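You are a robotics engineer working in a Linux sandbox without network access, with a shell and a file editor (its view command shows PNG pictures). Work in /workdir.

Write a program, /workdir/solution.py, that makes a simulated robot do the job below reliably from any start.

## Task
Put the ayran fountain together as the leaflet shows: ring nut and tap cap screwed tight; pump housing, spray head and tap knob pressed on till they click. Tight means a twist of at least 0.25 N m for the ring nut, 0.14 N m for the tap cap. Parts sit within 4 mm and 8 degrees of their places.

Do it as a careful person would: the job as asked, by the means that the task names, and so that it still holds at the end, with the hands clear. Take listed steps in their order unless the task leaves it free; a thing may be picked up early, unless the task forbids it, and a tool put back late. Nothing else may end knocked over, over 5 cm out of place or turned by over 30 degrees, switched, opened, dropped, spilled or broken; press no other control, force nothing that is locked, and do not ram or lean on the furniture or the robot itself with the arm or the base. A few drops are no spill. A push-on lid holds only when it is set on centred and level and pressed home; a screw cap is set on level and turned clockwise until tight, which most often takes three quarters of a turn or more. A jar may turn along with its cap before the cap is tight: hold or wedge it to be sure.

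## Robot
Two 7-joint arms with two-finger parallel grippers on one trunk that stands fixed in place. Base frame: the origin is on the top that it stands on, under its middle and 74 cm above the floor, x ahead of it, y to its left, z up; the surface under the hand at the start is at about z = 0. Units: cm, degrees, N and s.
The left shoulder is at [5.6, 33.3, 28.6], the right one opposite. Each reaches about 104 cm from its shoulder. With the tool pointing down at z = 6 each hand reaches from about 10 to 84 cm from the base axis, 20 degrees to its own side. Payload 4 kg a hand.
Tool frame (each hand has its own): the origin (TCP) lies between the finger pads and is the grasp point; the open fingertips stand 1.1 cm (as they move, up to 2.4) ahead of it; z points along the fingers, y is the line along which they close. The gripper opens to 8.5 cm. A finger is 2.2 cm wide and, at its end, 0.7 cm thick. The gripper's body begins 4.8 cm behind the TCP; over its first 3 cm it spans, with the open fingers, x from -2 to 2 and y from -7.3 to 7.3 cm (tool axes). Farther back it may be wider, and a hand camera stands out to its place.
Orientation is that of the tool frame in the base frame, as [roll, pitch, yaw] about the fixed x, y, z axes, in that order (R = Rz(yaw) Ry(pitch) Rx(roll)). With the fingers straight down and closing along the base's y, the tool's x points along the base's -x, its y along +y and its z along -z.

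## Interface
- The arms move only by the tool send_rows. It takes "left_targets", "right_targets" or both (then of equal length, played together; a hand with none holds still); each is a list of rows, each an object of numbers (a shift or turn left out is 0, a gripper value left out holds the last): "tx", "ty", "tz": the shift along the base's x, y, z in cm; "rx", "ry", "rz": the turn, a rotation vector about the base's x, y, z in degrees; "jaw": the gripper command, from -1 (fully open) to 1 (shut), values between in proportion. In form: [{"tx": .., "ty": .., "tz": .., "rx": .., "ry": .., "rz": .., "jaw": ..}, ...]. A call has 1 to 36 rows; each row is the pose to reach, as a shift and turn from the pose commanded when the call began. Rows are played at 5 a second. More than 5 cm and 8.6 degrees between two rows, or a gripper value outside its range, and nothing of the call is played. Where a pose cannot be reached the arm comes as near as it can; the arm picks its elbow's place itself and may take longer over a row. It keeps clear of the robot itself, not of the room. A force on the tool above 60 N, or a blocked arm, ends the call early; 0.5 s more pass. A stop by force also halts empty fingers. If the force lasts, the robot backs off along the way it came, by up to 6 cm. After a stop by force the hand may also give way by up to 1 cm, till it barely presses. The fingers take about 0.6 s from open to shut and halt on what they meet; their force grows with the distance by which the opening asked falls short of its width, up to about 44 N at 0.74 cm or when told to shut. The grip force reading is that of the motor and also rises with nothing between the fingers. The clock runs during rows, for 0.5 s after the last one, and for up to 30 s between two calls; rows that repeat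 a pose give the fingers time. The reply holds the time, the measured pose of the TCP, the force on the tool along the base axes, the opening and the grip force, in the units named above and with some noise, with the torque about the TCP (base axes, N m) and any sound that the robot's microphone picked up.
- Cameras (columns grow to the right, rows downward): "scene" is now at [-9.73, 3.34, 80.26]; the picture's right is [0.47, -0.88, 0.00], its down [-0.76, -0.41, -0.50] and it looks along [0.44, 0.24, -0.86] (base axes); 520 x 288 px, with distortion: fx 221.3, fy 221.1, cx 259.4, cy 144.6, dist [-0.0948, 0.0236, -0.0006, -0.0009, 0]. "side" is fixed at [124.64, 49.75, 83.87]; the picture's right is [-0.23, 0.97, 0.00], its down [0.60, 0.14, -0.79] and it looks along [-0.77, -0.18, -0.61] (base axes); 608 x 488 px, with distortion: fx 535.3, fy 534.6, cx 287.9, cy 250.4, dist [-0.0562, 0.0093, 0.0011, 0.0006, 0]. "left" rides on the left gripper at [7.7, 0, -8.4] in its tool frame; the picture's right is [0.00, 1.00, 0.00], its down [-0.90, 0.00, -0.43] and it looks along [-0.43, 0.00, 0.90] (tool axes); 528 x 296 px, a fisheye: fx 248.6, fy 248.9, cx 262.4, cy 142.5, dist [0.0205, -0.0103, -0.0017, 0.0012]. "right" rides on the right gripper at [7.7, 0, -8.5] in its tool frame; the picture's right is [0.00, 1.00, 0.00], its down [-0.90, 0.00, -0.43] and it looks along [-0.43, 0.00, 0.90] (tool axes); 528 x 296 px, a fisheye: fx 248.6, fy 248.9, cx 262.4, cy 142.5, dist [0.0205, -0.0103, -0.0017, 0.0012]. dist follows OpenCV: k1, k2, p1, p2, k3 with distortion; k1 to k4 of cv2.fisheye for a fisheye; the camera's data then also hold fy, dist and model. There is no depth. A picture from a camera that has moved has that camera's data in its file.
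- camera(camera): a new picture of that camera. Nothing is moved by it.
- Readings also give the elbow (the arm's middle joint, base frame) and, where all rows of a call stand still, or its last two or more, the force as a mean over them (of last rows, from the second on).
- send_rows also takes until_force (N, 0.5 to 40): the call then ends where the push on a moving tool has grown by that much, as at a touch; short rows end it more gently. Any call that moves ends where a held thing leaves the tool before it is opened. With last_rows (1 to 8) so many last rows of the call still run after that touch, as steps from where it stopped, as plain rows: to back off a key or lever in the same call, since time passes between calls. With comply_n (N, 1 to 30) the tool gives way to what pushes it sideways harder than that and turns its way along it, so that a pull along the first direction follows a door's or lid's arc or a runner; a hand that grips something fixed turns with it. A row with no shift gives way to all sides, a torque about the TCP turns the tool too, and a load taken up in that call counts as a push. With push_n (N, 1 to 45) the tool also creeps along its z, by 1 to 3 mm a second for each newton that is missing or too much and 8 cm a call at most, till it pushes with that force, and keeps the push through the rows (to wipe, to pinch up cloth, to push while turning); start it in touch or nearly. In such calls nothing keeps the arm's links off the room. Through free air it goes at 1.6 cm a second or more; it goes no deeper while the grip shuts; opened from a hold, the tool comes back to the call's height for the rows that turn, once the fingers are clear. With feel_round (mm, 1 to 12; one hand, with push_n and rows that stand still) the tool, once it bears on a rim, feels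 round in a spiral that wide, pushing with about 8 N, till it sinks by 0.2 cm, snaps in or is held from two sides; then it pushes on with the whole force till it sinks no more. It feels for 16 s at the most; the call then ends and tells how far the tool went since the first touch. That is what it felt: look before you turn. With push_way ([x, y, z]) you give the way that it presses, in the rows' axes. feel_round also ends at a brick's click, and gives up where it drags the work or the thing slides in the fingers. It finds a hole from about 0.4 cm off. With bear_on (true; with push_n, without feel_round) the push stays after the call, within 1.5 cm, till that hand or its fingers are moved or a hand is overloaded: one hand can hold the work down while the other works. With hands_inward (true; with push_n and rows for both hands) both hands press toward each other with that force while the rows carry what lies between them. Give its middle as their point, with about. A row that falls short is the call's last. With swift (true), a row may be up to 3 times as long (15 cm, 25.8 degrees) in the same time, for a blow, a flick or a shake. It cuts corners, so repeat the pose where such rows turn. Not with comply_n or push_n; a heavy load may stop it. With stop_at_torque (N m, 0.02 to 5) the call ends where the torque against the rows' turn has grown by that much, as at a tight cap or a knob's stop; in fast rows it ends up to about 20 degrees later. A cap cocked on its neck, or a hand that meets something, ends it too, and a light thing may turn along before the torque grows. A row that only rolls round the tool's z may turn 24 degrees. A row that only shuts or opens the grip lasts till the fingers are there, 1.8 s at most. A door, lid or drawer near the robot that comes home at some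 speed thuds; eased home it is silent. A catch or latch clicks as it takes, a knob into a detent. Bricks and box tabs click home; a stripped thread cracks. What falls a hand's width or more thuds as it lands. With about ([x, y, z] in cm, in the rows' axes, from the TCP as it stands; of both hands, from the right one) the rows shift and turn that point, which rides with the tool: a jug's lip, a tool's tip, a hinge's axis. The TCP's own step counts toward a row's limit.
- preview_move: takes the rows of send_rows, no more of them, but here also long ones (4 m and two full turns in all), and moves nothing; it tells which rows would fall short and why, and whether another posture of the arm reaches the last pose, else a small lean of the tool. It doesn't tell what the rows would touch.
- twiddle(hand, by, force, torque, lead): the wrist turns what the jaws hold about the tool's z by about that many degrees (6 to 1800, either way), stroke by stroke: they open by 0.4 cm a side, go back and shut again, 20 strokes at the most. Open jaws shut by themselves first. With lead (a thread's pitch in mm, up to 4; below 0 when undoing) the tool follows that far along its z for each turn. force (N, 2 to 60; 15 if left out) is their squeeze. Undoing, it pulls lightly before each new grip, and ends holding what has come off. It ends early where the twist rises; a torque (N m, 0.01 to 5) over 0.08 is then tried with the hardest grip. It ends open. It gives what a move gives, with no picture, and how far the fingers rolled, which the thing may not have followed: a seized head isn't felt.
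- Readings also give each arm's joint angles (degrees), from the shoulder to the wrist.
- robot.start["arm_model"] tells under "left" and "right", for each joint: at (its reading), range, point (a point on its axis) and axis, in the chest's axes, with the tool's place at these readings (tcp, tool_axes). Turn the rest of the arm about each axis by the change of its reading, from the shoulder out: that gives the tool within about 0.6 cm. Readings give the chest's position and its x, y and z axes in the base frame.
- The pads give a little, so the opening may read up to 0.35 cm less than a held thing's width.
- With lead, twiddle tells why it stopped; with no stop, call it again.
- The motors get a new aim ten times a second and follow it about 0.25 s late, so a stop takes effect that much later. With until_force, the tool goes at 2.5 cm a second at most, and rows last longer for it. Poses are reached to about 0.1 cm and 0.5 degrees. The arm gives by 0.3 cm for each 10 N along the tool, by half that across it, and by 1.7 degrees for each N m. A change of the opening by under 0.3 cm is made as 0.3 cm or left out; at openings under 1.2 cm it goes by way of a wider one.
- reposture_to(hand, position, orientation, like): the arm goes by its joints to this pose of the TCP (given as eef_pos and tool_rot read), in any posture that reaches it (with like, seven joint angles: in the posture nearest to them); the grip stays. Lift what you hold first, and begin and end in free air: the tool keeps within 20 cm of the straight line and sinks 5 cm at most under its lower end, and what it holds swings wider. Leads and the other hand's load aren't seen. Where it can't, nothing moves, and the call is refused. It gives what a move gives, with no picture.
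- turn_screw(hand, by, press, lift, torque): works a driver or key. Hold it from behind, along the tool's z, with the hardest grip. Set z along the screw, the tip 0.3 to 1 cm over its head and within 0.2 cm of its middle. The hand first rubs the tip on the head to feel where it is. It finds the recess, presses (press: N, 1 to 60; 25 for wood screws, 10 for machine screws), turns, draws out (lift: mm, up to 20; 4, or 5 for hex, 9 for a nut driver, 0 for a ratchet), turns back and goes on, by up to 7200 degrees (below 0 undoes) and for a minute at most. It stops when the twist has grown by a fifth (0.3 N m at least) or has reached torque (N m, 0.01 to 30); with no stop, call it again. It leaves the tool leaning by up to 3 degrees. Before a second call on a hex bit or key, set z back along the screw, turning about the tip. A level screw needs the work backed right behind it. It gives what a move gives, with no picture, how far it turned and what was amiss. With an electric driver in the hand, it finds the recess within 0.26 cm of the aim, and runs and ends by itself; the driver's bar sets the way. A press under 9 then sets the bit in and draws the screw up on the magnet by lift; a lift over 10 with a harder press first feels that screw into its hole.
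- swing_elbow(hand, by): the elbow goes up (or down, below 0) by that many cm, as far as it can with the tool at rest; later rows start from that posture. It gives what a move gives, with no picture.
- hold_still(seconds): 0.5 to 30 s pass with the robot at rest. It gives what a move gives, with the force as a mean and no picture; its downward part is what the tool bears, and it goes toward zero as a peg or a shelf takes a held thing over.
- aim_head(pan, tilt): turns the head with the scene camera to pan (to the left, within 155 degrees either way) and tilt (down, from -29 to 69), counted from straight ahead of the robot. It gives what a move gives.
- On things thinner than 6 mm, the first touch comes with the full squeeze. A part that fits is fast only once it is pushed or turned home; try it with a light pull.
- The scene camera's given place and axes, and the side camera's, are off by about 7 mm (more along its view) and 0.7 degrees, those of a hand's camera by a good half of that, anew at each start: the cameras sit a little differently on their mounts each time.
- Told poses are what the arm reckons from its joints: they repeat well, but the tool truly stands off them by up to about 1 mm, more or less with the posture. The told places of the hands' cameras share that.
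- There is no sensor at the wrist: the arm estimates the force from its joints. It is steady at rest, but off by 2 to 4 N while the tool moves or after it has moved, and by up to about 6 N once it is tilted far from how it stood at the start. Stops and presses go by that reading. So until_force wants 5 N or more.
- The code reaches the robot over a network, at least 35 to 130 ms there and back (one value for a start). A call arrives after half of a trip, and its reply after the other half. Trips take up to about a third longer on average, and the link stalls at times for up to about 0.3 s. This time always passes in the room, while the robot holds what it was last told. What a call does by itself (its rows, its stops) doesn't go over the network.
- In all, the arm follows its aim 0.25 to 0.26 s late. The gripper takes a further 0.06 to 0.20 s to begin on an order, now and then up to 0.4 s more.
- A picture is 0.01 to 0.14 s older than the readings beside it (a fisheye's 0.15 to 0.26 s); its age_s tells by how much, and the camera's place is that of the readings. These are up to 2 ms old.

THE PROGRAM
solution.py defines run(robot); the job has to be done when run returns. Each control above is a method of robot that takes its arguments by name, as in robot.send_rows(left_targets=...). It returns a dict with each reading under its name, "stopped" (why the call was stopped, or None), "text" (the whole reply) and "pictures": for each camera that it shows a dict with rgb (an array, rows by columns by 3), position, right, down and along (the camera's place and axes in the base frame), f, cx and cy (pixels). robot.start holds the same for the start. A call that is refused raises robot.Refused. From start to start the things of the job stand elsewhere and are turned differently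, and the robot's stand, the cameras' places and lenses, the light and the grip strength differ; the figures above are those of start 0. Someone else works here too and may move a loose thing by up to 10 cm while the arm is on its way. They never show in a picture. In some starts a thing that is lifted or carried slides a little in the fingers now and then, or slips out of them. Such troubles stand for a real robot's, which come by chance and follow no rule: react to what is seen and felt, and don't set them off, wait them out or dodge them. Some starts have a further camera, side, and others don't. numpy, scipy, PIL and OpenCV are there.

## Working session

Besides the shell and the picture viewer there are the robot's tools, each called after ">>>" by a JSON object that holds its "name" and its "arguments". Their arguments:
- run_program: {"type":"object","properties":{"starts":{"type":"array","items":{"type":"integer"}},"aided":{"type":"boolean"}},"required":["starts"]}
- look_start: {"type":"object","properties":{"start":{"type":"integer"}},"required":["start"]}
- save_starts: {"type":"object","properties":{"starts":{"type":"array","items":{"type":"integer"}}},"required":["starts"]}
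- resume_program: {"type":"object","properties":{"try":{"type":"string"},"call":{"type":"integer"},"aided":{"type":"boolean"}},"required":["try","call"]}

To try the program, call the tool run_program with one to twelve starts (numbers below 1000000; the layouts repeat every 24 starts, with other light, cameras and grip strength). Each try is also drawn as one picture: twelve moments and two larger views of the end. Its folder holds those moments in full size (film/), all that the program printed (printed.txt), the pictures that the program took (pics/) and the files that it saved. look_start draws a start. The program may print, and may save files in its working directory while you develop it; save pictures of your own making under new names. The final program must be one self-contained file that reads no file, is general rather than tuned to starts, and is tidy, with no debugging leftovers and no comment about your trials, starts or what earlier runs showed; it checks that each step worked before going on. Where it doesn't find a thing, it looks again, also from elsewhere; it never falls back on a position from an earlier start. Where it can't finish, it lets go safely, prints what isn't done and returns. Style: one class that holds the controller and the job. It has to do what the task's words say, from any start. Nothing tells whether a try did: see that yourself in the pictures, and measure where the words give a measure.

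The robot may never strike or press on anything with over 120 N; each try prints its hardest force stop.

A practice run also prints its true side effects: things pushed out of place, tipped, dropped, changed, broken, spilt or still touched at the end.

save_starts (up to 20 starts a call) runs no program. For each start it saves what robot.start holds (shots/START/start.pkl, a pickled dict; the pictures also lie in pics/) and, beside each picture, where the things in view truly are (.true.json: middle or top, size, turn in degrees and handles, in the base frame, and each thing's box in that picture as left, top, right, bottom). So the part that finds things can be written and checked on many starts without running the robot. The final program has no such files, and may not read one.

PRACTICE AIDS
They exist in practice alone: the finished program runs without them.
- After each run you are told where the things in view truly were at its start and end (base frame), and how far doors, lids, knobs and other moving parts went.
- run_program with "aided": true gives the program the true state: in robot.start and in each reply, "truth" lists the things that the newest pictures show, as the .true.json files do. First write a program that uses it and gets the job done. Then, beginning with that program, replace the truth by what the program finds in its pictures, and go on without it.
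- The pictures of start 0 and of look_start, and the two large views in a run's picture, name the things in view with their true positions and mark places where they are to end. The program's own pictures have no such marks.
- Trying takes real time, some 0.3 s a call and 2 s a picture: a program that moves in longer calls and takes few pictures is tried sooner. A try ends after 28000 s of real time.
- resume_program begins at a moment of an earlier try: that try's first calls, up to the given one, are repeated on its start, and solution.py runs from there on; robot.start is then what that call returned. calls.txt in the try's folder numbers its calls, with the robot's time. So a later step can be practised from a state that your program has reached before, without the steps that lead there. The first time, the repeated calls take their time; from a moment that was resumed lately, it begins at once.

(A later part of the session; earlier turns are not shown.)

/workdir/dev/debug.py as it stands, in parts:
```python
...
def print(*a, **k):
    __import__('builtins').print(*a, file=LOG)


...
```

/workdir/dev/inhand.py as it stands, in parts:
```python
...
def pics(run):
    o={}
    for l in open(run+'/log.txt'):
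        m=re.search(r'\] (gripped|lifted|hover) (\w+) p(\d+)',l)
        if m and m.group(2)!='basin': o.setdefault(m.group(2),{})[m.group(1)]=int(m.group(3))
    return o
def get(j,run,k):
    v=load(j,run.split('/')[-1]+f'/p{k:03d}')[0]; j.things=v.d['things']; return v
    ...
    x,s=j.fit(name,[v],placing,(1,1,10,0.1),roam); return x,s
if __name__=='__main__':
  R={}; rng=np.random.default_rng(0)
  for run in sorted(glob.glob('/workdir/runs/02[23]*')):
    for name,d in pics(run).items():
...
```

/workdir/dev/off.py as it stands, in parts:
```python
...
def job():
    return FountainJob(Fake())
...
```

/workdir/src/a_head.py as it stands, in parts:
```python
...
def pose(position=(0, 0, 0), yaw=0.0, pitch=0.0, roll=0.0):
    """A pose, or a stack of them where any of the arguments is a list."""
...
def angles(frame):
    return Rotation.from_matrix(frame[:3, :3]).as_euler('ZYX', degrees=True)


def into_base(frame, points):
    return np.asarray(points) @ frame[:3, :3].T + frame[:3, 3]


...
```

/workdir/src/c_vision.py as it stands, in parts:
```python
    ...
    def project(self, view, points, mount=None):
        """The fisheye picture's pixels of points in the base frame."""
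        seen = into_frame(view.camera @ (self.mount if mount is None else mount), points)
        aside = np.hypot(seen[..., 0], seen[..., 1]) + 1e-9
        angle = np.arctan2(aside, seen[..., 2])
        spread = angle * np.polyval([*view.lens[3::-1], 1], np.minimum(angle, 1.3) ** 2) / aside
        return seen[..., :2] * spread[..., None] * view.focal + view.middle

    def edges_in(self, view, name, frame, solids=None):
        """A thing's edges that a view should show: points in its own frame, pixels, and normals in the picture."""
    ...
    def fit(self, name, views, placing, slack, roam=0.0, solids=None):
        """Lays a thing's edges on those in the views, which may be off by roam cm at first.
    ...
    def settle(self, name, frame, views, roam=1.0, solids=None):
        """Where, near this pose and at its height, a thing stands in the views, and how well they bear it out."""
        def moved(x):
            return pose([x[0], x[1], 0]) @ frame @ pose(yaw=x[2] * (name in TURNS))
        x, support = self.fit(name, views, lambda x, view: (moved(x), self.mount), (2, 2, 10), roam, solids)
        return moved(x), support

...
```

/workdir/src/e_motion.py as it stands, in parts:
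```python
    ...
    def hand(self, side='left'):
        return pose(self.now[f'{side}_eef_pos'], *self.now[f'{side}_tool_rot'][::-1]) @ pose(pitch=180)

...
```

```bash
cd /workdir && cat runs/023_start96/log.txt
```

```text
[0] travel right [  48.  -30.   44. -120.    0.    0.] cost 25 gap 25.7
[3] travel left [ 35.  76.  36. -90.   0.   0.] cost 14 gap 22.5
[5] travel left [ 35.  48.  36. -90.   0.   0.] cost 19 gap 19.1
[7] travel left [ 35.  22.  36. -90.   0.   0.] cost 18 gap 17.2
[11] travel left [ 35. -10.  36. -90.   0.   0.] cost 22 gap 18.2
[15] travel left [  35.   -8.   36. -270.    0.    0.] cost 23 gap 23.8
[20] travel left [  35.   18.   36. -270.    0.    0.] cost 18 gap 19.1
[22] travel left [  35.   44.   36. -270.    0.    0.] cost 18 gap 17.2
[26] travel left [  35.   62.   36. -270.    0.    0.] cost 13 gap 18.1
[30]    cand fountain [25.2 26.4] 0.61 0.7
[30] found fountain [25.1 26.1] err [-0.08 -0.39  0.  ] yaw 1.1
[30] travel left [  26.1   29.1   26.  -270.     0.     0. ] cost 25 gap 6.0
[34] travel left [  34.1   26.1   28.  -270.     0.     0. ] cost 6 gap 7.1
[36] travel left [  30.1   20.1   25.  -180.     0.     0. ] cost 12 gap 6.6
[38] travel left [  27.1   34.1   33.  -180.     0.     0. ] cost 12 gap 6.9
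[40] travel left [ 34.1  24.1  27.  -90.    0.    0. ] cost 12 gap 8.3
[42] travel left [ 26.1  22.1  29.  -90.    0.    0. ] cost 6 gap 8.2
[44] calibrated 0.9 err [-0.1   0.11  0.  ] yaw 0.4 [-0.04 -0.46 -0.05] [ 0.42 -0.18 -0.07]
[44]    cand basin [34.4 -4. ] 0.87 0.8
[44]    cand block [23.2 49.2] 0.81 0.92
[44]    whiteness [0.01186775 2.8580465 ]
[44]    cand tray [50.  49.6] 0.95 0.72
[44]    cand dish [23.2 63.6] 0.95 0.81
[44]    cand gasket [40.4 44. ] 0.88 0.89
[44]    cand impeller [33.6 63.6] 0.96 0.88
[44]    cand housing [11.2 70. ] 0.61 0.3
[44]    cand housing [40.  71.2] 0.57 0.82
[44]    cand housing [ 4.  48.4] 0.57 0.18
[44]    cand housing [ 6.8 57.2] 0.54 0.25
[44]    cand housing [13.6 78. ] 0.47 0.26
[44]    cand cap [51.6 71.6] 0.89 0.96
[44]    cand head [32.  70.8] 0.96 0.58
[44]    cand nut [36. 54.] 0.64 0.83
[44]    cand knob [37.6 78.4] 0.86 1.0
[44]    cand grid [49.2 60.8] 0.84 0.82
[44] found basin [34.5 -4.3] err [0.   0.16 0.  ] yaw -0.1
[44] found block [23.2 49.8] err [-0.11 -0.05  0.  ] yaw -0.3
[44] found tray [50.1 49.8] err [-0.2   0.16  0.  ] yaw -0.7
[44] found dish [23.4 63.7] err [-0.2  -0.04  0.  ]
[44] found gasket [40.2 44. ] err [-0.25  0.04  0.  ]
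[44] found impeller [33.5 63.5] err [-0.17 -0.03  0.  ]
[44] found housing [40.4 71.2] err [-0.21 -0.08  0.  ]
[44] found cap [51.8 71.4] err [-0.21 -0.05  0.  ]
[44] found head [32.2 70.8] err [-0.13 -0.03  0.  ]
[44] found nut [36.1 54.2] err [-0.22  0.03  0.  ]
[44] found knob [37.8 78.5] err [-0.16 -0.01  0.  ]
[44] found grid [49.4 60.8] err [-0.14 -0.    0.  ] yaw 0.1
[44] ==== tray t=69.5
[44] plan tray [18.4 19.3  1.5  2.1 68.5 37.4  1.4  2.1 89.  45.9] [  0. -12.   0.]
[44] travel left [  52.4   45.7    9.  -170.7  -12.5    0. ] cost 32 gap 3.6
[46] sighted tray p15 sup 0.70 shift [ 0.08 -0.06] err [-0.12  0.09  0.  ] yaw -0.1
[51] gripped tray p16 w 0.28 stance [  51.4   45.4    4.1 -170.   -12.1   -0.1] belief [-0.36 -4.4  -4.15] true [-0.46 -4.29 -4.13] tilt 0 F [-0.2, 0.8, 0.2]
[53] lifted tray p17 w 0.28 stance [  51.4   45.5    7.1 -170.   -12.1   -0.1] belief [-0.36 -4.4  -4.15] true [-0.48 -4.27 -4.14] tilt 0 F [-1.3, 1.5, -2.4]
[54] travel left [  40.9   20.9   11.  -184.6  -12.1   -0.1] cost 23 gap 2.4
[57] hover tray p18 w 0.28 stance [  40.    20.9    6.9 -184.5  -12.2    0. ] belief [-0.36 -4.4  -4.15] true [-0.43 -4.26 -4.17] tilt 1 to seat [ 0.03 -0.2   2.7 ] F [0.1, 0.5, 0.7]
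[58] set tray 1.2 true (array([40. , 25.3,  1.2]), -5.0, 0)
[60] travel left [  42.    20.8   14.2 -184.5  -12.1   -0.2] cost 4 gap 3.0
[62] sighted tray p19 sup 0.97 shift [ 0.06 -0.01] err [-0.07  0.09  0.  ] yaw 0.2
[62] ==== grid t=104.8
[62] plan grid [29.1 28.8  3.3  4.  68.3 40.4  4.   4.  70.4 46. ] [  0. -25.   0.]
[62] travel left [  53.2   57.4    8.7 -172.9  -25.     0. ] cost 27 gap 4.1
[64] sighted grid p20 sup 0.90 shift [-0.02  0.06] err [-0.15  0.05  0.  ] yaw -0.2
[69] gripped grid p21 w 0.4 stance [  50.8   57.1    3.6 -172.8  -25.3   -0.1] belief [-0.62 -3.91 -3.69] true [-0.84 -3.73 -3.59] tilt 0 F [-0.8, 1.0, -1.0]
[71] lifted grid p22 w 0.4 stance [  50.9   57.1    6.6 -172.8  -25.3   -0.1] belief [-0.62 -3.91 -3.69] true [-0.81 -3.74 -3.59] tilt 0 F [-2.1, 2.0, -3.3]
[72] travel left [  42.3   21.3   11.6 -184.4  -25.3   -0.1] cost 27 gap 3.3
[75] hover grid p23 w 0.4 stance [  40.6   21.4    7.8 -184.1  -25.     0.1] belief [-0.62 -3.91 -3.69] true [-0.81 -3.79 -3.62] tilt 1 to seat [ 0.17 -0.19  4.2 ] F [0.2, 2.1, -0.9]
[76] set grid 2.59 true (array([40.2, 25.2,  2.6]), -5.0, 0)
[78] travel left [  44.5   21.1   14.3 -184.4  -25.3   -0.4] cost 3 gap 4.6
[80] sighted grid p24 sup 0.86 shift [ 0.18 -0.03] err [-0.09  0.16  0.  ] yaw 0.7
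[80] ==== gasket t=130.6
[80] plan gasket [13.5 13.5] [0. 0. 0.]
[80] travel left [  40.9   41.6    8.9 -165.     0.     0. ] cost 15 gap 4.5
[82] sighted gasket p25 sup 0.95 shift [0.16 0.06] err [-0.1  0.1  0. ]
[87] gripped gasket p26 w 0.64 stance [  41.    41.7    2.6 -164.8   -0.2    0.2] belief [-0.02 -2.5  -2.64] true [-0.12 -2.48 -2.64] tilt 0 F [-0.4, 0.3, 1.3]
[89] lifted gasket p27 w 0.64 stance [  41.1   41.7    5.6 -164.8   -0.1    0.2] belief [-0.02 -2.5  -2.64] true [-0.07 -2.49 -2.64] tilt 0 F [0.0, 1.0, 0.0]
[90] travel left [  24.3   24.3   24.5 -199.4   -0.2    0.2] cost 27 gap 3.4
[95] hover gasket p28 w 0.64 stance [  24.3   24.2   20.3 -199.4   -0.1    0.1] belief [-0.02 -2.5  -2.64] true [-0.1  -2.54 -2.61] tilt 0 to seat [ 0.08 -0.   17.7 ] F [-0.1, 1.0, 1.4]
[96] set gasket 16.67 true (array([25.2, 26.6, 16.7]), -46.0, 0)
[98] travel left [  25.1   26.6   23.5 -195.     0.     0. ] cost 3 gap 3.4
[101] pressed gasket 7 2.34  5.0
[102] pressed gasket 20 1.73  5.0
[103] pressed gasket 30 0.04  5.0
[104] travel left [  25.1   26.6   22.1 -195.     0.     0. ] cost 5 gap 2.3
[106] sighted gasket p29 sup 0.91 shift [ 0.13 -0.04] err [-0.06  0.06  0.  ]
[106] ==== basin t=171.5
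[106] travel left [  38.2   -0.9   20.  -280.1    0.     0. ] cost 21 gap 4.0
[108] travel left [  36.8   -8.7   20.  -100.1    0.     0. ] cost 23 gap 12.9
[113] travel left [  34.5   -4.3   22.  -190.1    0.     0. ] cost 12 gap 13.1
[115] sighted basin p32 sup 0.85 shift [0.05 0.01] err [0.06 0.16 0.  ] yaw -0.2
[115] travel left [  36.7    7.4   10.7 -100.2    0.     0. ] cost 12 gap 3.8
[116] travel right [  32.5  -16.    10.7 -100.2    0.     0. ] cost 27 gap 3.8
[123] gripped basin p33 w 3.96 stance [  36.7    7.4    5.7 -100.    -0.     0.1] belief  true [12.07 -0.06 -5.71] tilt 0 F [-0.5, 0.1, 2.1]
[125] lifted basin p34 w 3.96 stance [ 36.7   7.4   7.7 -99.9   0.1   0. ] belief  true [12.04 -0.   -5.74] tilt 0 F [0.4, -1.7, -5.0]
[128] hover basin p35 w 3.96 stance [ 26.   38.4  26.6 -94.6   0.3   0.1] belief  true [11.92  0.08 -5.93] tilt 1 to seat [-0.01 -0.07 20.6 ] F [-0.1, -3.8, -2.9]
[130] hover basin p36 w 3.96 stance [ 25.9  38.5  23.3 -94.4  -0.1   0.2] belief  true [11.99  0.07 -5.78] tilt 0 to seat [-0.01 -0.11 17.5 ] F [0.3, -0.5, -1.4]
[131] set basin 14.33 true (array([25.10657706, 26.38834248, 14.3       ]), -4.0, 0)
[133] travel right [  48.  -30.   44. -120.    0.    0.] cost 38 gap 4.5
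[134] travel left [ 28.1  26.4  29.3 -94.6   0.    0. ] cost 9 gap 5.0
[136] travel left [  37.1   25.6   26.3 -184.6    0.     0. ] cost 12 gap 5.1
[138] sighted basin p38 sup 0.82 shift [-0.02 -0.06] err [-0.01  0.16  0.  ] yaw -0.6
[138] ==== nut t=233.9
[138] plan nut [3.3 5.  6.6 6.8 4.9] [0. 0. 0.]
[138] travel left [  36.1   54.2    8.4 -150.     0.     0. ] cost 29 gap 3.7
[142] sighted nut p39 sup 0.87 shift [0.08 0.03] err [-0.15  0.06  0.  ]
[147] gripped nut p40 w 5.88 stance [  36.1   54.3    2.3 -150.1    0.3    0. ] belief [ 0.01  0.06 -2.26] true [-0.14  0.1  -2.26] tilt 0 F [0.3, 1.7, 0.4]
[149] lifted nut p41 w 5.88 stance [  36.1   54.3    5.2 -150.1    0.3    0. ] belief [ 0.01  0.06 -2.26] true [-0.15  0.07 -2.25] tilt 0 F [-1.0, -1.0, 0.1]
[150] travel left [  25.1   26.7   24.1 -199.7    0.3    0. ] cost 36 gap 4.1
[156] hover nut p42 w 5.88 stance [  25.2   26.6   19.9 -199.5    0.4    0.2] belief [ 0.01  0.06 -2.26] true [-0.14 -0.02 -2.29] tilt 0 to seat [ 0.18 -0.   17.6 ] F [0.6, 1.0, 0.9]
[157] set nut 15.3 true (array([25.2, 26.5, 15.3]), -16.0, 0)
[159] travel left [  25.1   26.6   21.6 -195.     0.     0. ] cost 1 gap 3.3
[164] twiddle nut None 720.0 6 [  25.14   26.62   17.47 -194.3     0.3     0.9 ]
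[166] twiddle nut None 720.0 6 [  25.23   26.59   17.35 -195.2     0.5     0.2 ]
[168] twiddle nut None 720.0 6 [  25.18   26.59   17.08 -195.8     0.4     0.1 ]
[170] twiddle stopped: the twist at the wrist rose to the torque asked for | heard None
[170] twiddle nut the twist at the wrist rose to the torque asked for 1.0 2 [  25.1    26.62   17.06 -204.     -0.3     0.  ]
[171] travel left [  25.1   26.6   22.9 -210.     0.     0. ] cost 2 gap 3.8
[174] pressed nut 7 -0.01  4.96
[175] travel left [  25.1   26.6   22.1 -210.     0.     0. ] cost 2 gap 2.7
[177] sighted nut p43 sup 0.87 shift [-0.    0.01] err [-0.09  0.11  0.  ]
[177] ==== impeller t=481.8
[177] plan impeller [5.1 6.1 5.2 5.1 6.4] [  0. -12.   0.]
[177] travel left [  34.4   65.     8.8 -120.   -12.     0. ] cost 47 gap 3.1
[181] sighted impeller p44 sup 0.79 shift [ 0.04 -0.06] err [-0.12 -0.09  0.  ]
[186] gripped impeller p45 w 3.72 stance [  33.8   63.9    2.6 -120.   -12.3   -0.1] belief [-0.07  0.04 -2.65] true [-0.21  0.11 -2.62] tilt 0 F [0.4, 2.2, -0.6]
[188] lifted impeller p46 w 3.72 stance [  33.8   63.8    5.6 -120.   -12.3   -0.1] belief [-0.07  0.04 -2.65] true [-0.26  0.11 -2.61] tilt 0 F [-0.9, 2.3, -1.5]
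[189] travel left [  26.4   26.2   26.2 -199.6  -12.3   -0.1] cost 42 gap 3.1
[195] hover impeller p47 w 3.72 stance [  25.6   26.5   22.1 -200.   -12.7   -0.2] belief [-0.07  0.04 -2.65] true [-0.27  0.1  -2.63] tilt 0 to seat [ 0.18 -0.1  19.5 ] F [-1.4, 1.6, -0.5]
[196] set impeller 16.9 true (array([25.2, 26.5, 16.9]), -83.0, 0)
[198] travel left [  25.1   26.6   25.  -195.     0.     0. ] cost 2 gap 4.4
[203] pressed impeller 7 0.05  1.0
[204] travel left [  25.1   26.6   24.  -195.     0.     0. ] cost 1 gap 3.5
[206] sighted impeller p48 sup 0.77 shift [ 0.   -0.01] err [-0.08  0.1   0.  ]
[206] ==== housing t=529.6
[206] plan housing [0.2 1.1 0.7 0.6 1.2] [0. 0. 0.]
[206] travel left [  40.4   71.2   10.2 -135.     0.     0. ] cost 48 gap 2.9
[208] sighted housing p49 sup 0.91 shift [0.08 0.02] err [-0.14 -0.06  0.  ]
[213] gripped housing p50 w 2.44 stance [  40.5   71.3    5.6 -134.7    0.     0. ] belief [ 0.08 -0.   -5.62] true [-0.06  0.05 -5.62] tilt 0 F [0.5, 1.0, -0.8]
[215] lifted housing p51 w 2.44 stance [  40.5   71.3    8.6 -134.7    0.     0. ] belief [ 0.08 -0.   -5.62] true [-0.06  0.04 -5.64] tilt 0 F [0.0, 1.5, -0.7]
[216] travel left [  25.2   26.6   29.3 -199.3    0.     0. ] cost 46 gap 3.4
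[220] hover housing p52 w 2.44 stance [  25.2   26.6   25.1 -199.2   -0.1   -0.2] belief [ 0.08 -0.   -5.62] true [-0.    0.03 -5.59] tilt 0 to seat [ 0.08 -0.   19.5 ] F [0.7, 1.0, 2.7]
[221] set housing 16.4 true (array([25.2, 26.5, 16.4]), -66.0, 0)
[223] travel left [  25.1   26.6   25.8 -195.     0.     0. ] cost 5 gap 1.9
[226] pressed housing 7 0.19  3.25
[227] pressed housing 20 0.18  3.25
[228] send_rows stopped: stopped in row 8 (left hand): the force on the tool changed by as much as was asked; the commanded pose now lies on the row's line, as far along as the tool got | heard snap
[228] pressed housing 30 0.05 snap 2.81
[229] travel left [  25.1   26.6   26.8 -195.     0.     0. ] cost 2 gap 3.2
[231] sighted housing p53 sup 0.94 shift [0.01 0.02] err [-0.07  0.12  0.  ]
[231] ==== riser t=572.4
[231] plan riser [ 1.7 19.2  0.5  1.   1. ] [  0. -20.   0.]
[231] travel left [  23.7   49.3   15.8 -128.3  -20.     0. ] cost 29 gap 3.5
[235] sighted riser p54 sup 0.78 shift [0.1  0.01] err [-0.02 -0.01 -0.  ]
[240] gripped riser p55 w 1.59 stance [  22.7   47.8   10.8 -128.3  -20.    -0. ] belief [-2.75 -0.01 -9.97] true [-2.77 -0.   -9.96] tilt 0 F [0.0, 1.4, 0.4]
[242] lifted riser p56 w 1.59 stance [  22.7   47.8   13.8 -128.3  -20.    -0. ] belief [-2.75 -0.01 -9.97] true [-2.82  0.05 -9.93] tilt 0 F [0.7, 0.7, -1.0]
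[243] travel left [  26.8   28.    36.6 -139.6  -20.     0. ] cost 33 gap 2.4
[246] hover riser p57 w 1.59 stance [  25.8   27.2   32.6 -139.8  -20.2    0.1] belief [-2.75 -0.01 -9.97] true [-2.8   0.06 -9.96] tilt 0 to seat [ 0.07 -0.02 22.3 ] F [0.2, 2.5, -0.4]
[247] set riser 19.37 true (array([25.2, 26.5, 19.4]), -34.0, 0)
[249] travel left [  25.2   26.6   36.3 -135.     0.     0. ] cost 5 gap 2.7
[254] pressed riser 7 0.01  0.52
[255] travel left [  25.1   26.6   35.1 -135.     0.     0. ] cost 1 gap 3.3
[257] sighted riser p58 sup 0.70 shift [ 0.05 -0.05] err [-0.02  0.07 -0.05]
[257] ==== dish t=615.6
[257] plan dish [0.  1.  0.6 0.5 2.6] [0. 0. 0.]
[257] travel left [  23.4   63.7    8.9 -120.     0.     0. ] cost 38 gap 3.4
[261] sighted dish p59 sup 0.87 shift [0.06 0.  ] err [-0.14 -0.04  0.  ]
[266] gripped dish p60 w 2.6 stance [  23.5   63.8    3.7 -120.3    0.3   -0.1] belief [ 0.11  0.06 -3.71] true [ 0.05  0.07 -3.71] tilt 0 F [-0.6, 0.8, 0.6]
[268] lifted dish p61 w 2.6 stance [  23.5   63.7    6.7 -120.3    0.3   -0.1] belief [ 0.11  0.06 -3.71] true [-0.01  0.04 -3.77] tilt 0 F [-1.8, 0.7, -0.8]
[269] travel left [  25.3   26.6   38.6 -199.9    0.3   -0.1] cost 39 gap 3.5
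[275] hover dish p62 w 2.6 stance [  25.3   26.6   34.4 -199.8    0.5   -0.2] belief [ 0.11  0.06 -3.71] true [ 0.    0.   -3.77] tilt 0 to seat [ 0.12  0.03 30.6 ] F [-0.7, 1.5, 0.9]
[277] set dish 23.38 true (array([25.3, 26.6, 23.3]), -83.0, 0)
[279] travel left [  25.2   26.6   33.2 -195.     0.     0. ] cost 9 gap 1.5
[282] pressed dish 7 0.06  2.0
[283] travel left [  25.2   26.6   35.1 -195.     0.     0. ] cost 4 gap 2.5
[285] sighted dish p63 sup 0.86 shift [0.01 0.08] err [-0.11  0.05 -0.05]
[285] ==== head t=664.2
[285] plan head [0.  1.7 0.5 0.6 1.5] [0. 0. 0.]
[285] travel left [  32.2   70.8    8.8 -120.     0.     0. ] cost 43 gap 3.1
[289] sighted head p64 sup 0.92 shift [ 0.01 -0.03] err [-0.12 -0.06  0.  ]
[294] gripped head p65 w 3.92 stance [  32.3   70.8    3.  -120.    -0.4    0.2] belief [ 0.05 -0.06 -2.96] true [-0.11  0.1  -2.96] tilt 0 F [-0.1, 0.8, 1.2]
[296] lifted head p66 w 3.92 stance [  32.2   70.8    6.  -120.    -0.4    0.2] belief [ 0.05 -0.06 -2.96] true [-0.09  0.17 -2.99] tilt 0 F [-1.1, 1.9, -0.9]
[297] travel left [  25.3   26.5   37.8 -199.6   -0.4    0.2] cost 42 gap 2.9
[303] hover head p67 w 3.92 stance [  25.2   26.5   33.6 -199.6   -0.9    0.2] belief [ 0.05 -0.06 -2.96] true [-0.17  0.05 -2.99] tilt 0 to seat [ 0.12 -0.17 30.6 ] F [-0.6, 1.8, 0.1]
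[304] set head 29.44 true (array([25.4, 26.4, 29.5]), -78.0, 0)
[306] travel left [  25.2   26.6   38.6 -195.     0.     0. ] cost 1 gap 4.7
[309] pressed head 7 0.63  0.52
[310] pressed head 20 0.43  0.52
[311] send_rows stopped: stopped in row 10 (left hand): the force on the tool changed by as much as was asked; the commanded pose now lies on the row's line, as far along as the tool got | heard snap
[311] pressed head 30 0.02 snap 0.44
[312] travel left [  25.2   26.6   36.6 -195.     0.     0. ] cost 1 gap 3.3
[314] sighted head p68 sup 0.92 shift [-0.17  0.06] err [-0.19  0.14  0.  ]
[314] ==== piston t=713.2
[314] plan piston [ 0.  11.7  0.5  0.6  1. ] [0. 0. 0.]
[314] travel left [  24.3   52.3   13.6 -128.3    0.     0. ] cost 34 gap 3.2
[318] sighted piston p69 sup 0.92 shift [0.11 0.  ] err [-0.09  0.03 -0.  ]
[323] gripped piston p70 w 0.84 stance [  24.4   52.3    9.  -128.3    0.    -0.1] belief [-0.01  0.03 -8.54] true [-0.12  0.06 -8.54] tilt 0 F [-0.6, 1.4, 1.6]
[325] lifted piston p71 w 0.84 stance [  24.4   52.4   12.  -128.3    0.    -0.1] belief [-0.01  0.03 -8.54] true [-0.09  0.12 -8.49] tilt 0 F [0.2, 0.8, -1.6]
[326] travel left [  39.8   25.4   33.6 -199.6    0.    -0.1] cost 26 gap 3.9
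[331] hover piston p72 w 0.84 stance [  39.8   25.4   29.4 -199.5    0.1   -0.1] belief [-0.01  0.03 -8.54] true [-0.08  0.07 -8.55] tilt 0 to seat [ 0.05 -0.07 20.8 ] F [0.9, 0.6, 0.9]
[332] set piston 19.44 true (array([40. , 25.3, 19.5]), -94.0, 0)
[333] set piston 14.85 true (array([40. , 25.3, 14.9]), -94.0, 0)
[335] travel left [  39.9   25.4   29.4 -195.     0.     0. ] cost 1 gap 4.0
[338] pressed piston 7 0.03  0.0
[339] travel left [  39.9   25.4   28.4 -195.     0.     0. ] cost 1 gap 3.5
[341] sighted piston p73 sup 0.84 shift [0.   0.05] err [-0.05  0.12  0.  ]
[341] ==== cap t=757.6
[341] plan cap [3.3] [0. 0. 0.]
[341] travel left [  51.8   71.4    8.9 -135.     0.     0. ] cost 40 gap 4.5
[343] sighted cap p74 sup 0.93 shift [0.13 0.01] err [-0.08 -0.05  0.  ]
[348] gripped cap p75 w 3.25 stance [  52.    71.4    2.7 -135.     0.1   -0.3] belief [ 0.03 -0.01 -2.69] true [ 0.    0.08 -2.69] tilt 0 F [0.7, -0.3, 2.0]
[350] lifted cap p76 w 3.25 stance [  52.    71.4    5.7 -135.     0.1   -0.3] belief [ 0.03 -0.01 -2.69] true [-0.06  0.15 -2.72] tilt 0 F [-0.8, 1.6, -1.5]
[351] travel left [  39.8   25.4   30.7 -214.6    0.1   -0.3] cost 37 gap 3.5
[354] hover cap p77 w 3.25 stance [  39.9   25.4   26.5 -214.5    0.1   -0.1] belief [ 0.03 -0.01 -2.69] true [-0.06  0.05 -2.63] tilt 0 to seat [ 0.05 -0.12 23.9 ] F [0.5, 1.9, 2.2]
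[355] set cap 19.33 true (array([39.9, 25.3, 19.4]), -106.0, 0)
[357] travel left [  39.8   25.4   26.  -210.     0.     0. ] cost 5 gap 1.9
[360] twiddle cap None 720.0 5 [  39.88   25.37   21.75 -389.9     0.3     0.7 ]
[364] twiddle stopped: the twist at the wrist rose to the torque asked for | heard None
[364] twiddle cap the twist at the wrist rose to the torque asked for 349.0 4 [  39.94   25.47   21.56 -153.5    -0.6     0.2 ]
[365] travel left [  39.8   25.4   27.4 -150.     0.     0. ] cost 4 gap 2.4
[368] pressed cap 7 0.01  1.59
[369] travel left [  39.9   25.4   28.3 -150.     0.     0. ] cost 1 gap 3.5
[371] sighted cap p78 sup 0.83 shift [0.02 0.  ] err [-0.03  0.12  0.  ]
[371] ==== knob t=897.2
[371] plan knob [0. 2. 4. 4. 2.] [0. 0. 0.]
[371] travel left [  37.8   78.5    8.9 -120.     0.     0. ] cost 44 gap 4.7
[373] sighted knob p79 sup 1.00 shift [ 0.03 -0.11] err [-0.13 -0.12  0.  ]
[378] gripped knob p80 w 2.36 stance [  37.9   78.3    2.9 -120.    -0.3   -0.2] belief [-0.05 -0.03 -2.86] true [-0.27  0.11 -2.86] tilt 0 F [0.6, 1.2, 0.7]
[380] lifted knob p81 w 2.36 stance [  37.9   78.4    5.8 -120.    -0.3   -0.2] belief [-0.05 -0.03 -2.86] true [-0.24  0.14 -2.84] tilt 0 F [-0.9, 1.7, -1.3]
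[381] travel left [  39.8   25.4   30.9 -199.6   -0.3   -0.2] cost 40 gap 3.9
[387] hover knob p82 w 2.36 stance [  39.8   25.4   26.7 -199.8   -0.3   -0.1] belief [-0.05 -0.03 -2.86] true [-0.27  0.1  -2.86] tilt 0 to seat [ 0.15 -0.22 23.8 ] F [0.0, 1.6, 2.4]
[388] set knob 21.98 true (array([40.1, 25.3, 22. ]), -88.0, 0)
[390] travel left [  39.9   25.4   30.8 -195.     0.     0. ] cost 1 gap 4.4
[393] pressed knob 7 0.18  0.0
[394] send_rows stopped: stopped in row 7 (left hand): the force on the tool changed by as much as was asked; the commanded pose now lies on the row's line, as far along as the tool got | heard snap
[394] pressed knob 20 0.06 snap 0.0
[395] travel left [  39.9   25.4   29.6 -195.     0.     0. ] cost 1 gap 3.6
[397] sighted knob p83 sup 0.83 shift [-0.23 -0.  ] err [-0.28  0.12  0.  ]
END 940.6 398 ['tray', 'grid', 'gasket', 'basin', 'nut', 'impeller', 'housing', 'riser', 'dish', 'head', 'piston', 'cap', 'knob']
  final tray [14.84  0.    1.2 ] tilt 0 0.0
  final grid [15.04  0.02  2.6 ] tilt 0 0.0
  final gasket [ 0.09 -0.08 13.5 ] tilt 0
  final basin [-0.  -0.1 14.3] tilt 0 1.0
  final nut [-0.01 -0.09 14.7 ] tilt 0
  final impeller [ 0.09 -0.08 16.9 ] tilt 0
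  final housing [-0.01 -0.09 16.3 ] tilt 0
  final riser [-0.01 -0.09 19.4 ] tilt 0
  final dish [-0.02  0.01 23.4 ] tilt 0
  final head [-0.01 -0.09 28.7 ] tilt 0
  final piston [14.74 -0.01 14.9 ] tilt 0
  final cap [14.74 -0.01 18.9 ] tilt 0
  final knob [14.74 -0.01 21.9 ] tilt 0
```

View /workdir/start0/pics/000_side.png

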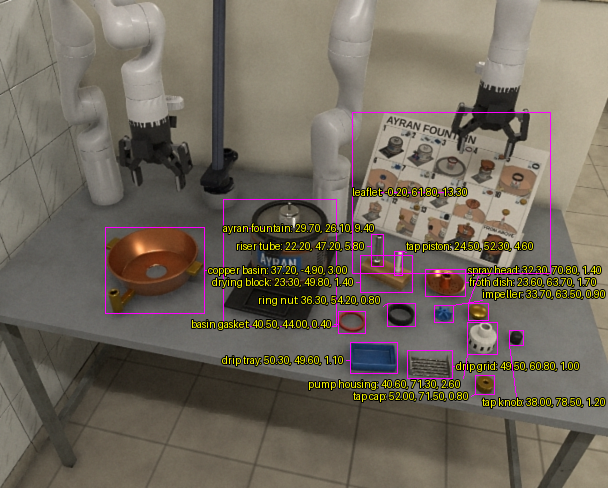

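```bash
cd /workdir && python dev/dig.py 023; tail -32 runs/023_start97/log.txt | cut -c1-260 | head -20; tail -45 runs/023_start105/log.txt | cut -c1-260 | head -32
```

```text
023_start100 END 947.9 396 last knob ok snaps 3 tight 2
    [195] hover impeller p47 w 3.33 belief [-0.06 0.01 -2.68] true [ 0.53 0.09 -3.15] tilt 5 to seat [-0.64 0.03 19.2 ]
    [196] feel impeller 18.90086573526264
    [197] send_rows stopped: stopped in row 2 (left hand): it sank and bears again, or is held from two sides; the commanded pose is now the measured one | heard None
    [229] pressed housing 40 0.02 snap 2.91
023_start101 END 968.0 397 last knob ok snaps 4 tight 2
    [28] found fountain [25.2 26.7] err [0.16 0.93 0. ] yaw 0.3
    [247] sighted dish p58 sup 0.04 shift [-1.33 0.11] err [-8.51 -1.47 0. ]
    [252] found dish [35.2 61.7] err [-0.02 0.01 0. ]
    [307] send_rows stopped: stopped in row 12 (left hand): the force on the tool changed by as much as was asked; the commanded pose now lies on the row's line, as far along as the tool got | heard pop
    [307] pressed head 40 0.03 snappop 0.52
    [396] sighted knob p85 sup 0.80 shift [-0.18 -0.05] err [-0.21 -0.04 -0. ]
023_start104 END 965.7 387 last knob ok snaps 3 tight 2
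    [194] feel impeller 18.48127154327693
    [386] sighted knob p83 sup 0.65 shift [-0.27 0.02] err [-0.26 0.05 0. ]
023_start105 END 222.9 128 last basin BAD basin[ -5.53 -31.46 -16.5 ] nut[ 10.05  25.51 -14.7 ] impeller housing riser dish head piston cap knob snaps 0 tight 0
    [30] found fountain [30.9 27.3] err [0.34 0.55 0. ] yaw 0.8
    [127] send_rows stopped: stopped in row 5 (left hand): the held thing left the tool; the commanded pose is now the measured one | heard None
     raise RuntimeError('it slipped out of the fingers')
    RuntimeError: it slipped out of the fingers
023_start106 END 889.4 370 last knob ok snaps 3 tight 2
023_start119 END 260.6 146 last nut BAD nut[ 16.14  30.9  -14.7 ] impeller[ 10.65  37.1  -16.9 ] housing riser dish head piston cap knob snaps 0 tight 0
    [82] sighted grid p24 sup 0.89 shift [0.12 0.07] err [ 0.21 -0.03 0. ] yaw -0.4
     raise RuntimeError('the fingers did not close on it')
    RuntimeError: the fingers did not close on it
023_start96 END 940.6 398 last knob ok snaps 3 tight 2
    [397] sighted knob p83 sup 0.83 shift [-0.23 -0. ] err [-0.28 0.12 0. ]
023_start97 END 98.5 57 last tray BAD tray[10.3 19.  -1.2] grid[ 8.8 32.  -2.6] gasket basin nut impeller housing riser dish head piston cap knob snaps 0 tight 0
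    [56] send_rows stopped: stopped in row 4 (left hand): the held thing left the tool; the commanded pose is now the measured one | heard None
     raise RuntimeError('it slipped out of the fingers')
    RuntimeError: it slipped out of the fingers
023_start98 END 975.5 399 last knob ok snaps 3 tight 2
    [193] feel impeller 18.490329434946375
    [351] feel cap 20.070085618201023
    [352] send_rows stopped: stopped in row 2 (left hand): it sank and bears again, or is held from two sides; the commanded pose is now the measured one | heard None
    [398] sighted knob p83 sup 0.76 shift [-0.25 -0.06] err [-0.23 0.02 -0. ] tilt 1
023_start99 END 897.8 358 last knob BAD knob[ -3.7   45.96 -21.9 ] snaps 2 tight 2
    [30] found fountain [29.7 28.5] err [-0.18 0.75 0. ] yaw 0.5
     raise RuntimeError('the fingers did not close on it')
    RuntimeError: the fingers did not close on it
[46] plan tray [18.4 18.4  1.5  1.5 58.8 28.8  1.4  1.4 80.4 37. ] [  0. -12.   0.]
[46] travel left [  50.    40.1    9.  -181.3  -12.5    0. ] cost 32 gap 5.0
[48] sighted tray p15 sup 0.69 shift [-0.04  0.1 ] err [-0.   -0.05  0.  ] yaw 0.0
[53] gripped tray p16 w 0.26 stance [  48.9   40.2    4.1 -181.3  -12.4    0.3] belief [-0.32 -4.4  -4.09] true [-0.32 -4.35 -4.09] tilt 0 F [0.4, 1.1, 1.4]
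[55] lifted tray p17 w 0.26 stance [  48.8   40.2    7.1 -181.3  -12.4    0.3] belief [-0.32 -4.4  -4.09] true [-0.39 -4.35 -4.16] tilt 0 F [1.1, 1.9, -2.6]
[56] send_rows stopped: stopped in row 4 (left hand): the held thing left the tool; the commanded pose is now the measured one | heard None
lf.here(side), stance(goal, side)]], step), side, **options)
           ~~~~~~~~~~~^^^^^^^^^^^^^^^^^^^^^^^^^^^^^^^^^^^^^^^^^^^^^^^^^^^^^^^^^^^^^^^^^^^^^^^
  File "solution.py", line 581, in follow
    stopped = self.call('send_rows', **{f'{side}_targets': self.rows(self.hand(side), piece, width)}, **options)['stopped']
              ~~~~~~~~~^^^^^^^^^^^^^^^^^^^^^^^^^^^^^^^^^^^^^^^^^^^^^^^^^^^^^^^^^^^^^^^^^^^^^^^^^^^^^^^^^^^^^^^^^
  File "solution.py", line 970, in call
    try: return super().call(control, **a)
                ~~~~~~~~~~~~^^^^^^^^^^^^^^
  File "solution.py", line 556, in call
    raise RuntimeError('it slipped out of the fingers')
RuntimeError: it slipped out of the fingers

END 98.5 57 []
  final tray [25.1 19.   0. ] tilt 0 12.0
[90] travel left [  29.5   24.5   24.5 -203.3   -0.1    0.4] cost 26 gap 3.7
[93] hover gasket p28 w 0.64 stance [  29.4   24.5   20.4 -203.5    0.     0.5] belief [-0.03 -2.55 -2.63] true [ 0.01 -2.52 -2.67] tilt 0 to seat [-0.1 -0.  17.7] F [-1.1, -0.7, 0.4]
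[94] set gasket 16.67 true (array([30.4, 26.8, 16.7]), -85.0, 0)
[96] travel left [  30.5   26.8   23.5 -210.     0.     0. ] cost 3 gap 3.3
[99] pressed gasket 7 2.24  4.99
[100] pressed gasket 20 0.01  4.99
[101] travel left [  30.5   26.8   22.1 -210.     0.     0. ] cost 5 gap 2.3
[103] sighted gasket p29 sup 0.90 shift [0.12 0.01] err [0.02 0.01 0.  ]
[103] ==== basin t=176.6
[103] travel left [  33.3    0.4   20.  -283.4    0.     0. ] cost 19 gap 3.8
[107] travel left [  31.4   -7.4   20.  -103.4    0.     0. ] cost 23 gap 12.9
[112] travel left [  29.4   -2.8   22.  -193.4    0.     0. ] cost 12 gap 13.1
[114] sighted basin p32 sup 0.86 shift [-0.    0.01] err [0.07 0.03 0.  ] yaw -0.4
[114] travel left [  32.2    8.8   10.7 -283.4    0.     0. ] cost 12 gap 3.8
[117] travel right [  26.7  -14.3   10.7 -103.4    0.     0. ] cost 29 gap 3.8
[124] gripped basin p33 w 3.97 stance [  32.2    8.8    5.8 -283.5    0.2   -0.2] belief  true [-11.84  -0.02  -5.79] tilt 0 F [-0.9, -0.1, 0.3]
[126] lifted basin p34 w 3.97 stance [  32.2    8.8    7.6 -283.4    0.1   -0.1] belief  true [-11.85  -0.01  -5.77] tilt 0 F [-0.5, 0.6, -1.7]
[127] send_rows stopped: stopped in row 5 (left hand): the held thing left the tool; the commanded pose is now the measured one | heard None
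^^^^^^^^^^^^^^
  File "solution.py", line 793, in carry
    if self.call('send_rows', left_targets=rows, right_targets=rows, about=(start - self.hand('right'))[:3, 3].tolist(),
       ~~~~~~~~~^^^^^^^^^^^^^^^^^^^^^^^^^^^^^^^^^^^^^^^^^^^^^^^^^^^^^^^^^^^^^^^^^^^^^^^^^^^^^^^^^^^^^^^^^^^^^^^^^^^^^^^^
                 **({'until_force': touch} if touch else {}))['stopped']:
                 ^^^^^^^^^^^^^^^^^^^^^^^^^^^^^^^^^^^^^^^^^^^^
  File "solution.py", line 970, in call
    try: return super().call(control, **a)
                ~~~~~~~~~~~~^^^^^^^^^^^^^^
  File "solution.py", line 556, in call
    raise RuntimeError('it slipped out of the fingers')
RuntimeError: it slipped out of the fingers

END 222.9 128 ['tray', 'grid', 'gasket']
```

```bash
cd /workdir && tail -5 runs/023_start97/calls.txt | cut -c1-400; tail -5 runs/023_start105/calls.txt | cut -c1-400; ls runs/023_start97 runs/023_start97/film; cat runs/023_start97/printed.txt | head
```

```text
53 95.4 s camera
54 97.2 s send_rows
55 97.3 s camera
56 98.5 s send_rows
57 98.5 s camera
124 219.2 s camera
125 221.3 s send_rows
126 221.4 s camera
127 222.9 s send_rows
128 223.1 s camera
runs/023_start97:
calls.txt
film
film.png
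log.txt
p001_survey.pkl
p002_survey.pkl
p003_survey.pkl
p004_survey.pkl
p005_survey.pkl
p006_survey.pkl
p007_survey.pkl
p008_survey.pkl
p009_survey.pkl
p010_survey.pkl
p011_survey.pkl
p012_survey.pkl
p013_survey.pkl
p014_survey.pkl
p015_tray.pkl
p016_tray.pkl
p017_tray.pkl
p018_tray.pkl
pics
printed.txt
solution.py

runs/023_start97/film:
00_0s.png
01_7s.png
02_19s.png
03_25s.png
04_32s.png
05_43s.png
06_49s.png
07_63s.png
08_68s.png
09_73s.png
10_95s.png
11_99s.png
```

```bash
cd /workdir/dev && cat > inh2.py <<'EOF'
from inhand import *
def sit(j,name,v,grasp,roam,slack=(1,1,6)):
    def slid(x): return pose((x[0],0,x[1]),pitch=x[2])@grasp
    x,s=j.fit(name,[v],lambda x,view:(v.hand@slid(x),j.mount),slack,roam); return slid(x),s
if __name__=='__main__':
  R={}; C={}
  for run in sorted(glob.glob('/workdir/runs/02[23]*')):
    for name,d in pics(run).items():
        if 'hover' not in d: continue
        j=job(); v0=get(j,run,d['gripped']); g=v0.d['held'][1]
        g0,s0=sit(j,name,v0,g,0.3,(0.3,0.1,1))
        v=get(j,run,d['hover']); g1,s1=sit(j,name,v,g0,0,(0.3,0.1,1)); g2,s2=sit(j,name,v,g0,1.2)
        pts=j.edges_in(v,name,v.hand@g0)[0]
        px=lambda G: j.project(v,into_base(v.hand@G,pts))
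        R.setdefault(name,[]).append([s0,s1,s2,np.linalg.norm(px(g1)-px(g0),axis=1).mean(),np.linalg.norm(px(g2)-px(g0),axis=1).mean(),*(g2-g0)[[0,2],3],angles(g2@np.linalg.inv(g0))[1],(g0-g)[0,3]])
        j.things=dict(j.things); j.things[name]=v.hand@g
        c='basin' if 'basin' in v.d['placed'] else 'fountain'
        F,s=j.settle(c,j.things[c],[v],0.5); F2,s2=j.settle(c,pose((2,2,0))@j.things[c],[v],0.5)
        C.setdefault(name,[]).append([s,np.linalg.norm((F-j.things[c])[:3,3]),s2,np.linalg.norm((F2-pose((2,2,0))@j.things[c])[:3,3])])
  for n,r in R.items():
    r=np.array(r); c=np.array(C[n])
    print(f'{n:9s} sup min',r[:,:3].min(0).round(2),'px',r[:,3].round(1),r[:,4].round(1),'\n     max dx,dz,dp',abs(r[:,5:8]).max(0).round(2),'x0',r[:,8].round(2),'| carrier min sup',c[:,0].min().round(2),'max shift',c[:,1].max().round(2),'wrong max sup',c[:,2].max().round(2))
EOF
time python inh2.py
```

```text
tray      sup min [0.63 0.77 0.78] px [1.3 0.6 0.4 1.7 1.3 1.1 1.3 1.4 1.3 1.8] [1.3 0.6 0.4 1.7 1.3 1.1 1.3 1.5 1.3 1.8] 
     max dx,dz,dp [0.2  0.22 1.71] x0 [-0.04 -0.04  0.11  0.02  0.06  0.05 -0.13  0.03  0.15  0.07] | carrier min sup 0.62 max shift 0.29 wrong max sup 0.24
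grid      sup min [0.75 0.75 0.75] px [0.5 0.6 1.  0.7 1.3 0.9 0.9 0.4 1.  0.6] [0.6 0.6 1.  0.6 1.3 0.9 0.9 0.4 0.5 0.6] 
     max dx,dz,dp [0.05 0.09 1.34] x0 [ 0.01 -0.09  0.03 -0.02  0.03  0.19 -0.09  0.01 -0.05 -0.04] | carrier min sup 0.74 max shift 0.36 wrong max sup 0.23
gasket    sup min [0.81 0.75 0.75] px [0.6 0.9 0.4 1.3 0.5 0.3 0.6 0.7 1.5 0.9] [0.7 0.9 0.4 1.3 0.5 0.3 0.6 0.7 1.5 0.9] 
     max dx,dz,dp [0.08 0.16 1.23] x0 [-0.12 -0.02  0.04 -0.02  0.07 -0.01 -0.09 -0.1   0.04  0.09] | carrier min sup 0.77 max shift 0.08 wrong max sup 0.2
nut       sup min [0.57 0.56 0.56] px [0.9 0.5 0.7 0.8 1.1 0.2 1.5 1.5] [1.  0.5 0.7 0.8 1.  0.3 1.6 1.6] 
     max dx,dz,dp [0.18 0.25 1.3 ] x0 [-0.02  0.04  0.03  0.02  0.17  0.08  0.18  0.1 ] | carrier min sup 0.43 max shift 0.11 wrong max sup 0.18
impeller  sup min [0.52 0.2  0.49] px [1.9 1.1 0.7 0.6 0.3 0.9 1.4 0.9] [2.6 7.9 0.7 0.6 1.1 0.8 1.4 0.9] 
     max dx,dz,dp [0.87 0.46 3.74] x0 [0.17 0.12 0.08 0.08 0.   0.03 0.1  0.04] | carrier min sup 0.38 max shift 0.37 wrong max sup 0.2
housing   sup min [0.65 0.7  0.7 ] px [0.7 1.1 0.2 0.5 1.  0.2 1.9 0.3] [0.7 1.1 0.2 0.5 1.  0.2 2.  0.3] 
     max dx,dz,dp [0.1  0.15 1.87] x0 [ 0.03  0.05  0.01 -0.    0.05  0.03  0.15  0.05] | carrier min sup 0.54 max shift 0.09 wrong max sup 0.16
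riser     sup min [0.66 0.73 0.67] px [1.6 1.3 0.9 1.  1.5 1.2 1.7 0.4] [1.9 1.3 2.3 0.8 1.5 1.2 1.8 0.4] 
     max dx,dz,dp [0.3  0.55 4.74] x0 [ 0.06 -0.1  -0.03  0.   -0.17 -0.22 -0.15 -0.07] | carrier min sup 0.56 max shift 0.16 wrong max sup 0.21
dish      sup min [0.68 0.62 0.62] px [0.9 0.6 0.9 1.1 0.7 0.8 1.2 0.6] [0.9 0.6 1.  1.1 0.8 0.8 1.2 0.6] 
     max dx,dz,dp [0.1  0.11 1.27] x0 [ 0.06  0.05 -0.05 -0.   -0.   -0.03  0.    0.03] | carrier min sup 0.64 max shift 0.1 wrong max sup 0.18
head      sup min [0.88 0.65 0.63] px [0.8 0.8 1.  0.4 1.1 0.4 2.  1. ] [0.8 0.8 1.  0.4 1.2 0.5 2.1 1. ] 
     max dx,dz,dp [0.43 0.39 3.06] x0 [-0.11 -0.09 -0.07 -0.17 -0.04 -0.33  0.02 -0.04] | carrier min sup 0.67 max shift 0.09 wrong max sup 0.2
piston    sup min [0.63 0.64 0.67] px [0.7 1.2 0.7 0.9 1.3 0.9 0.3 1.2] [0.8 1.2 0.9 0.9 1.3 0.9 0.3 1.5] 
     max dx,dz,dp [0.49 1.05 3.45] x0 [0.1  0.1  0.1  0.01 0.2  0.12 0.19 0.13] | carrier min sup 0.6 max shift 0.15 wrong max sup 0.28
cap       sup min [0.7  0.66 0.64] px [0.1 0.7 0.8 0.8 0.7 0.5 0.6 0.3] [0.1 0.7 0.8 0.8 0.7 0.5 0.6 0.4] 
     max dx,dz,dp [0.09 0.19 1.17] x0 [-0.   -0.01  0.02 -0.02  0.02 -0.04  0.    0.05] | carrier min sup 0.53 max shift 0.08 wrong max sup 0.36
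knob      sup min [0.71 0.62 0.6 ] px [1.3 0.8 1.1 0.4 0.7 0.5 0.8] [1.3 0.8 0.8 0.5 0.8 0.6 0.8] 
     max dx,dz,dp [0.08 0.17 6.01] x0 [-0.19 -0.27 -0.05 -0.24 -0.23 -0.13 -0.27] | carrier min sup 0.49 max shift 0.26 wrong max sup 0.26
real	1m8.503s
user	1m6.812s
sys	0m0.790s
```

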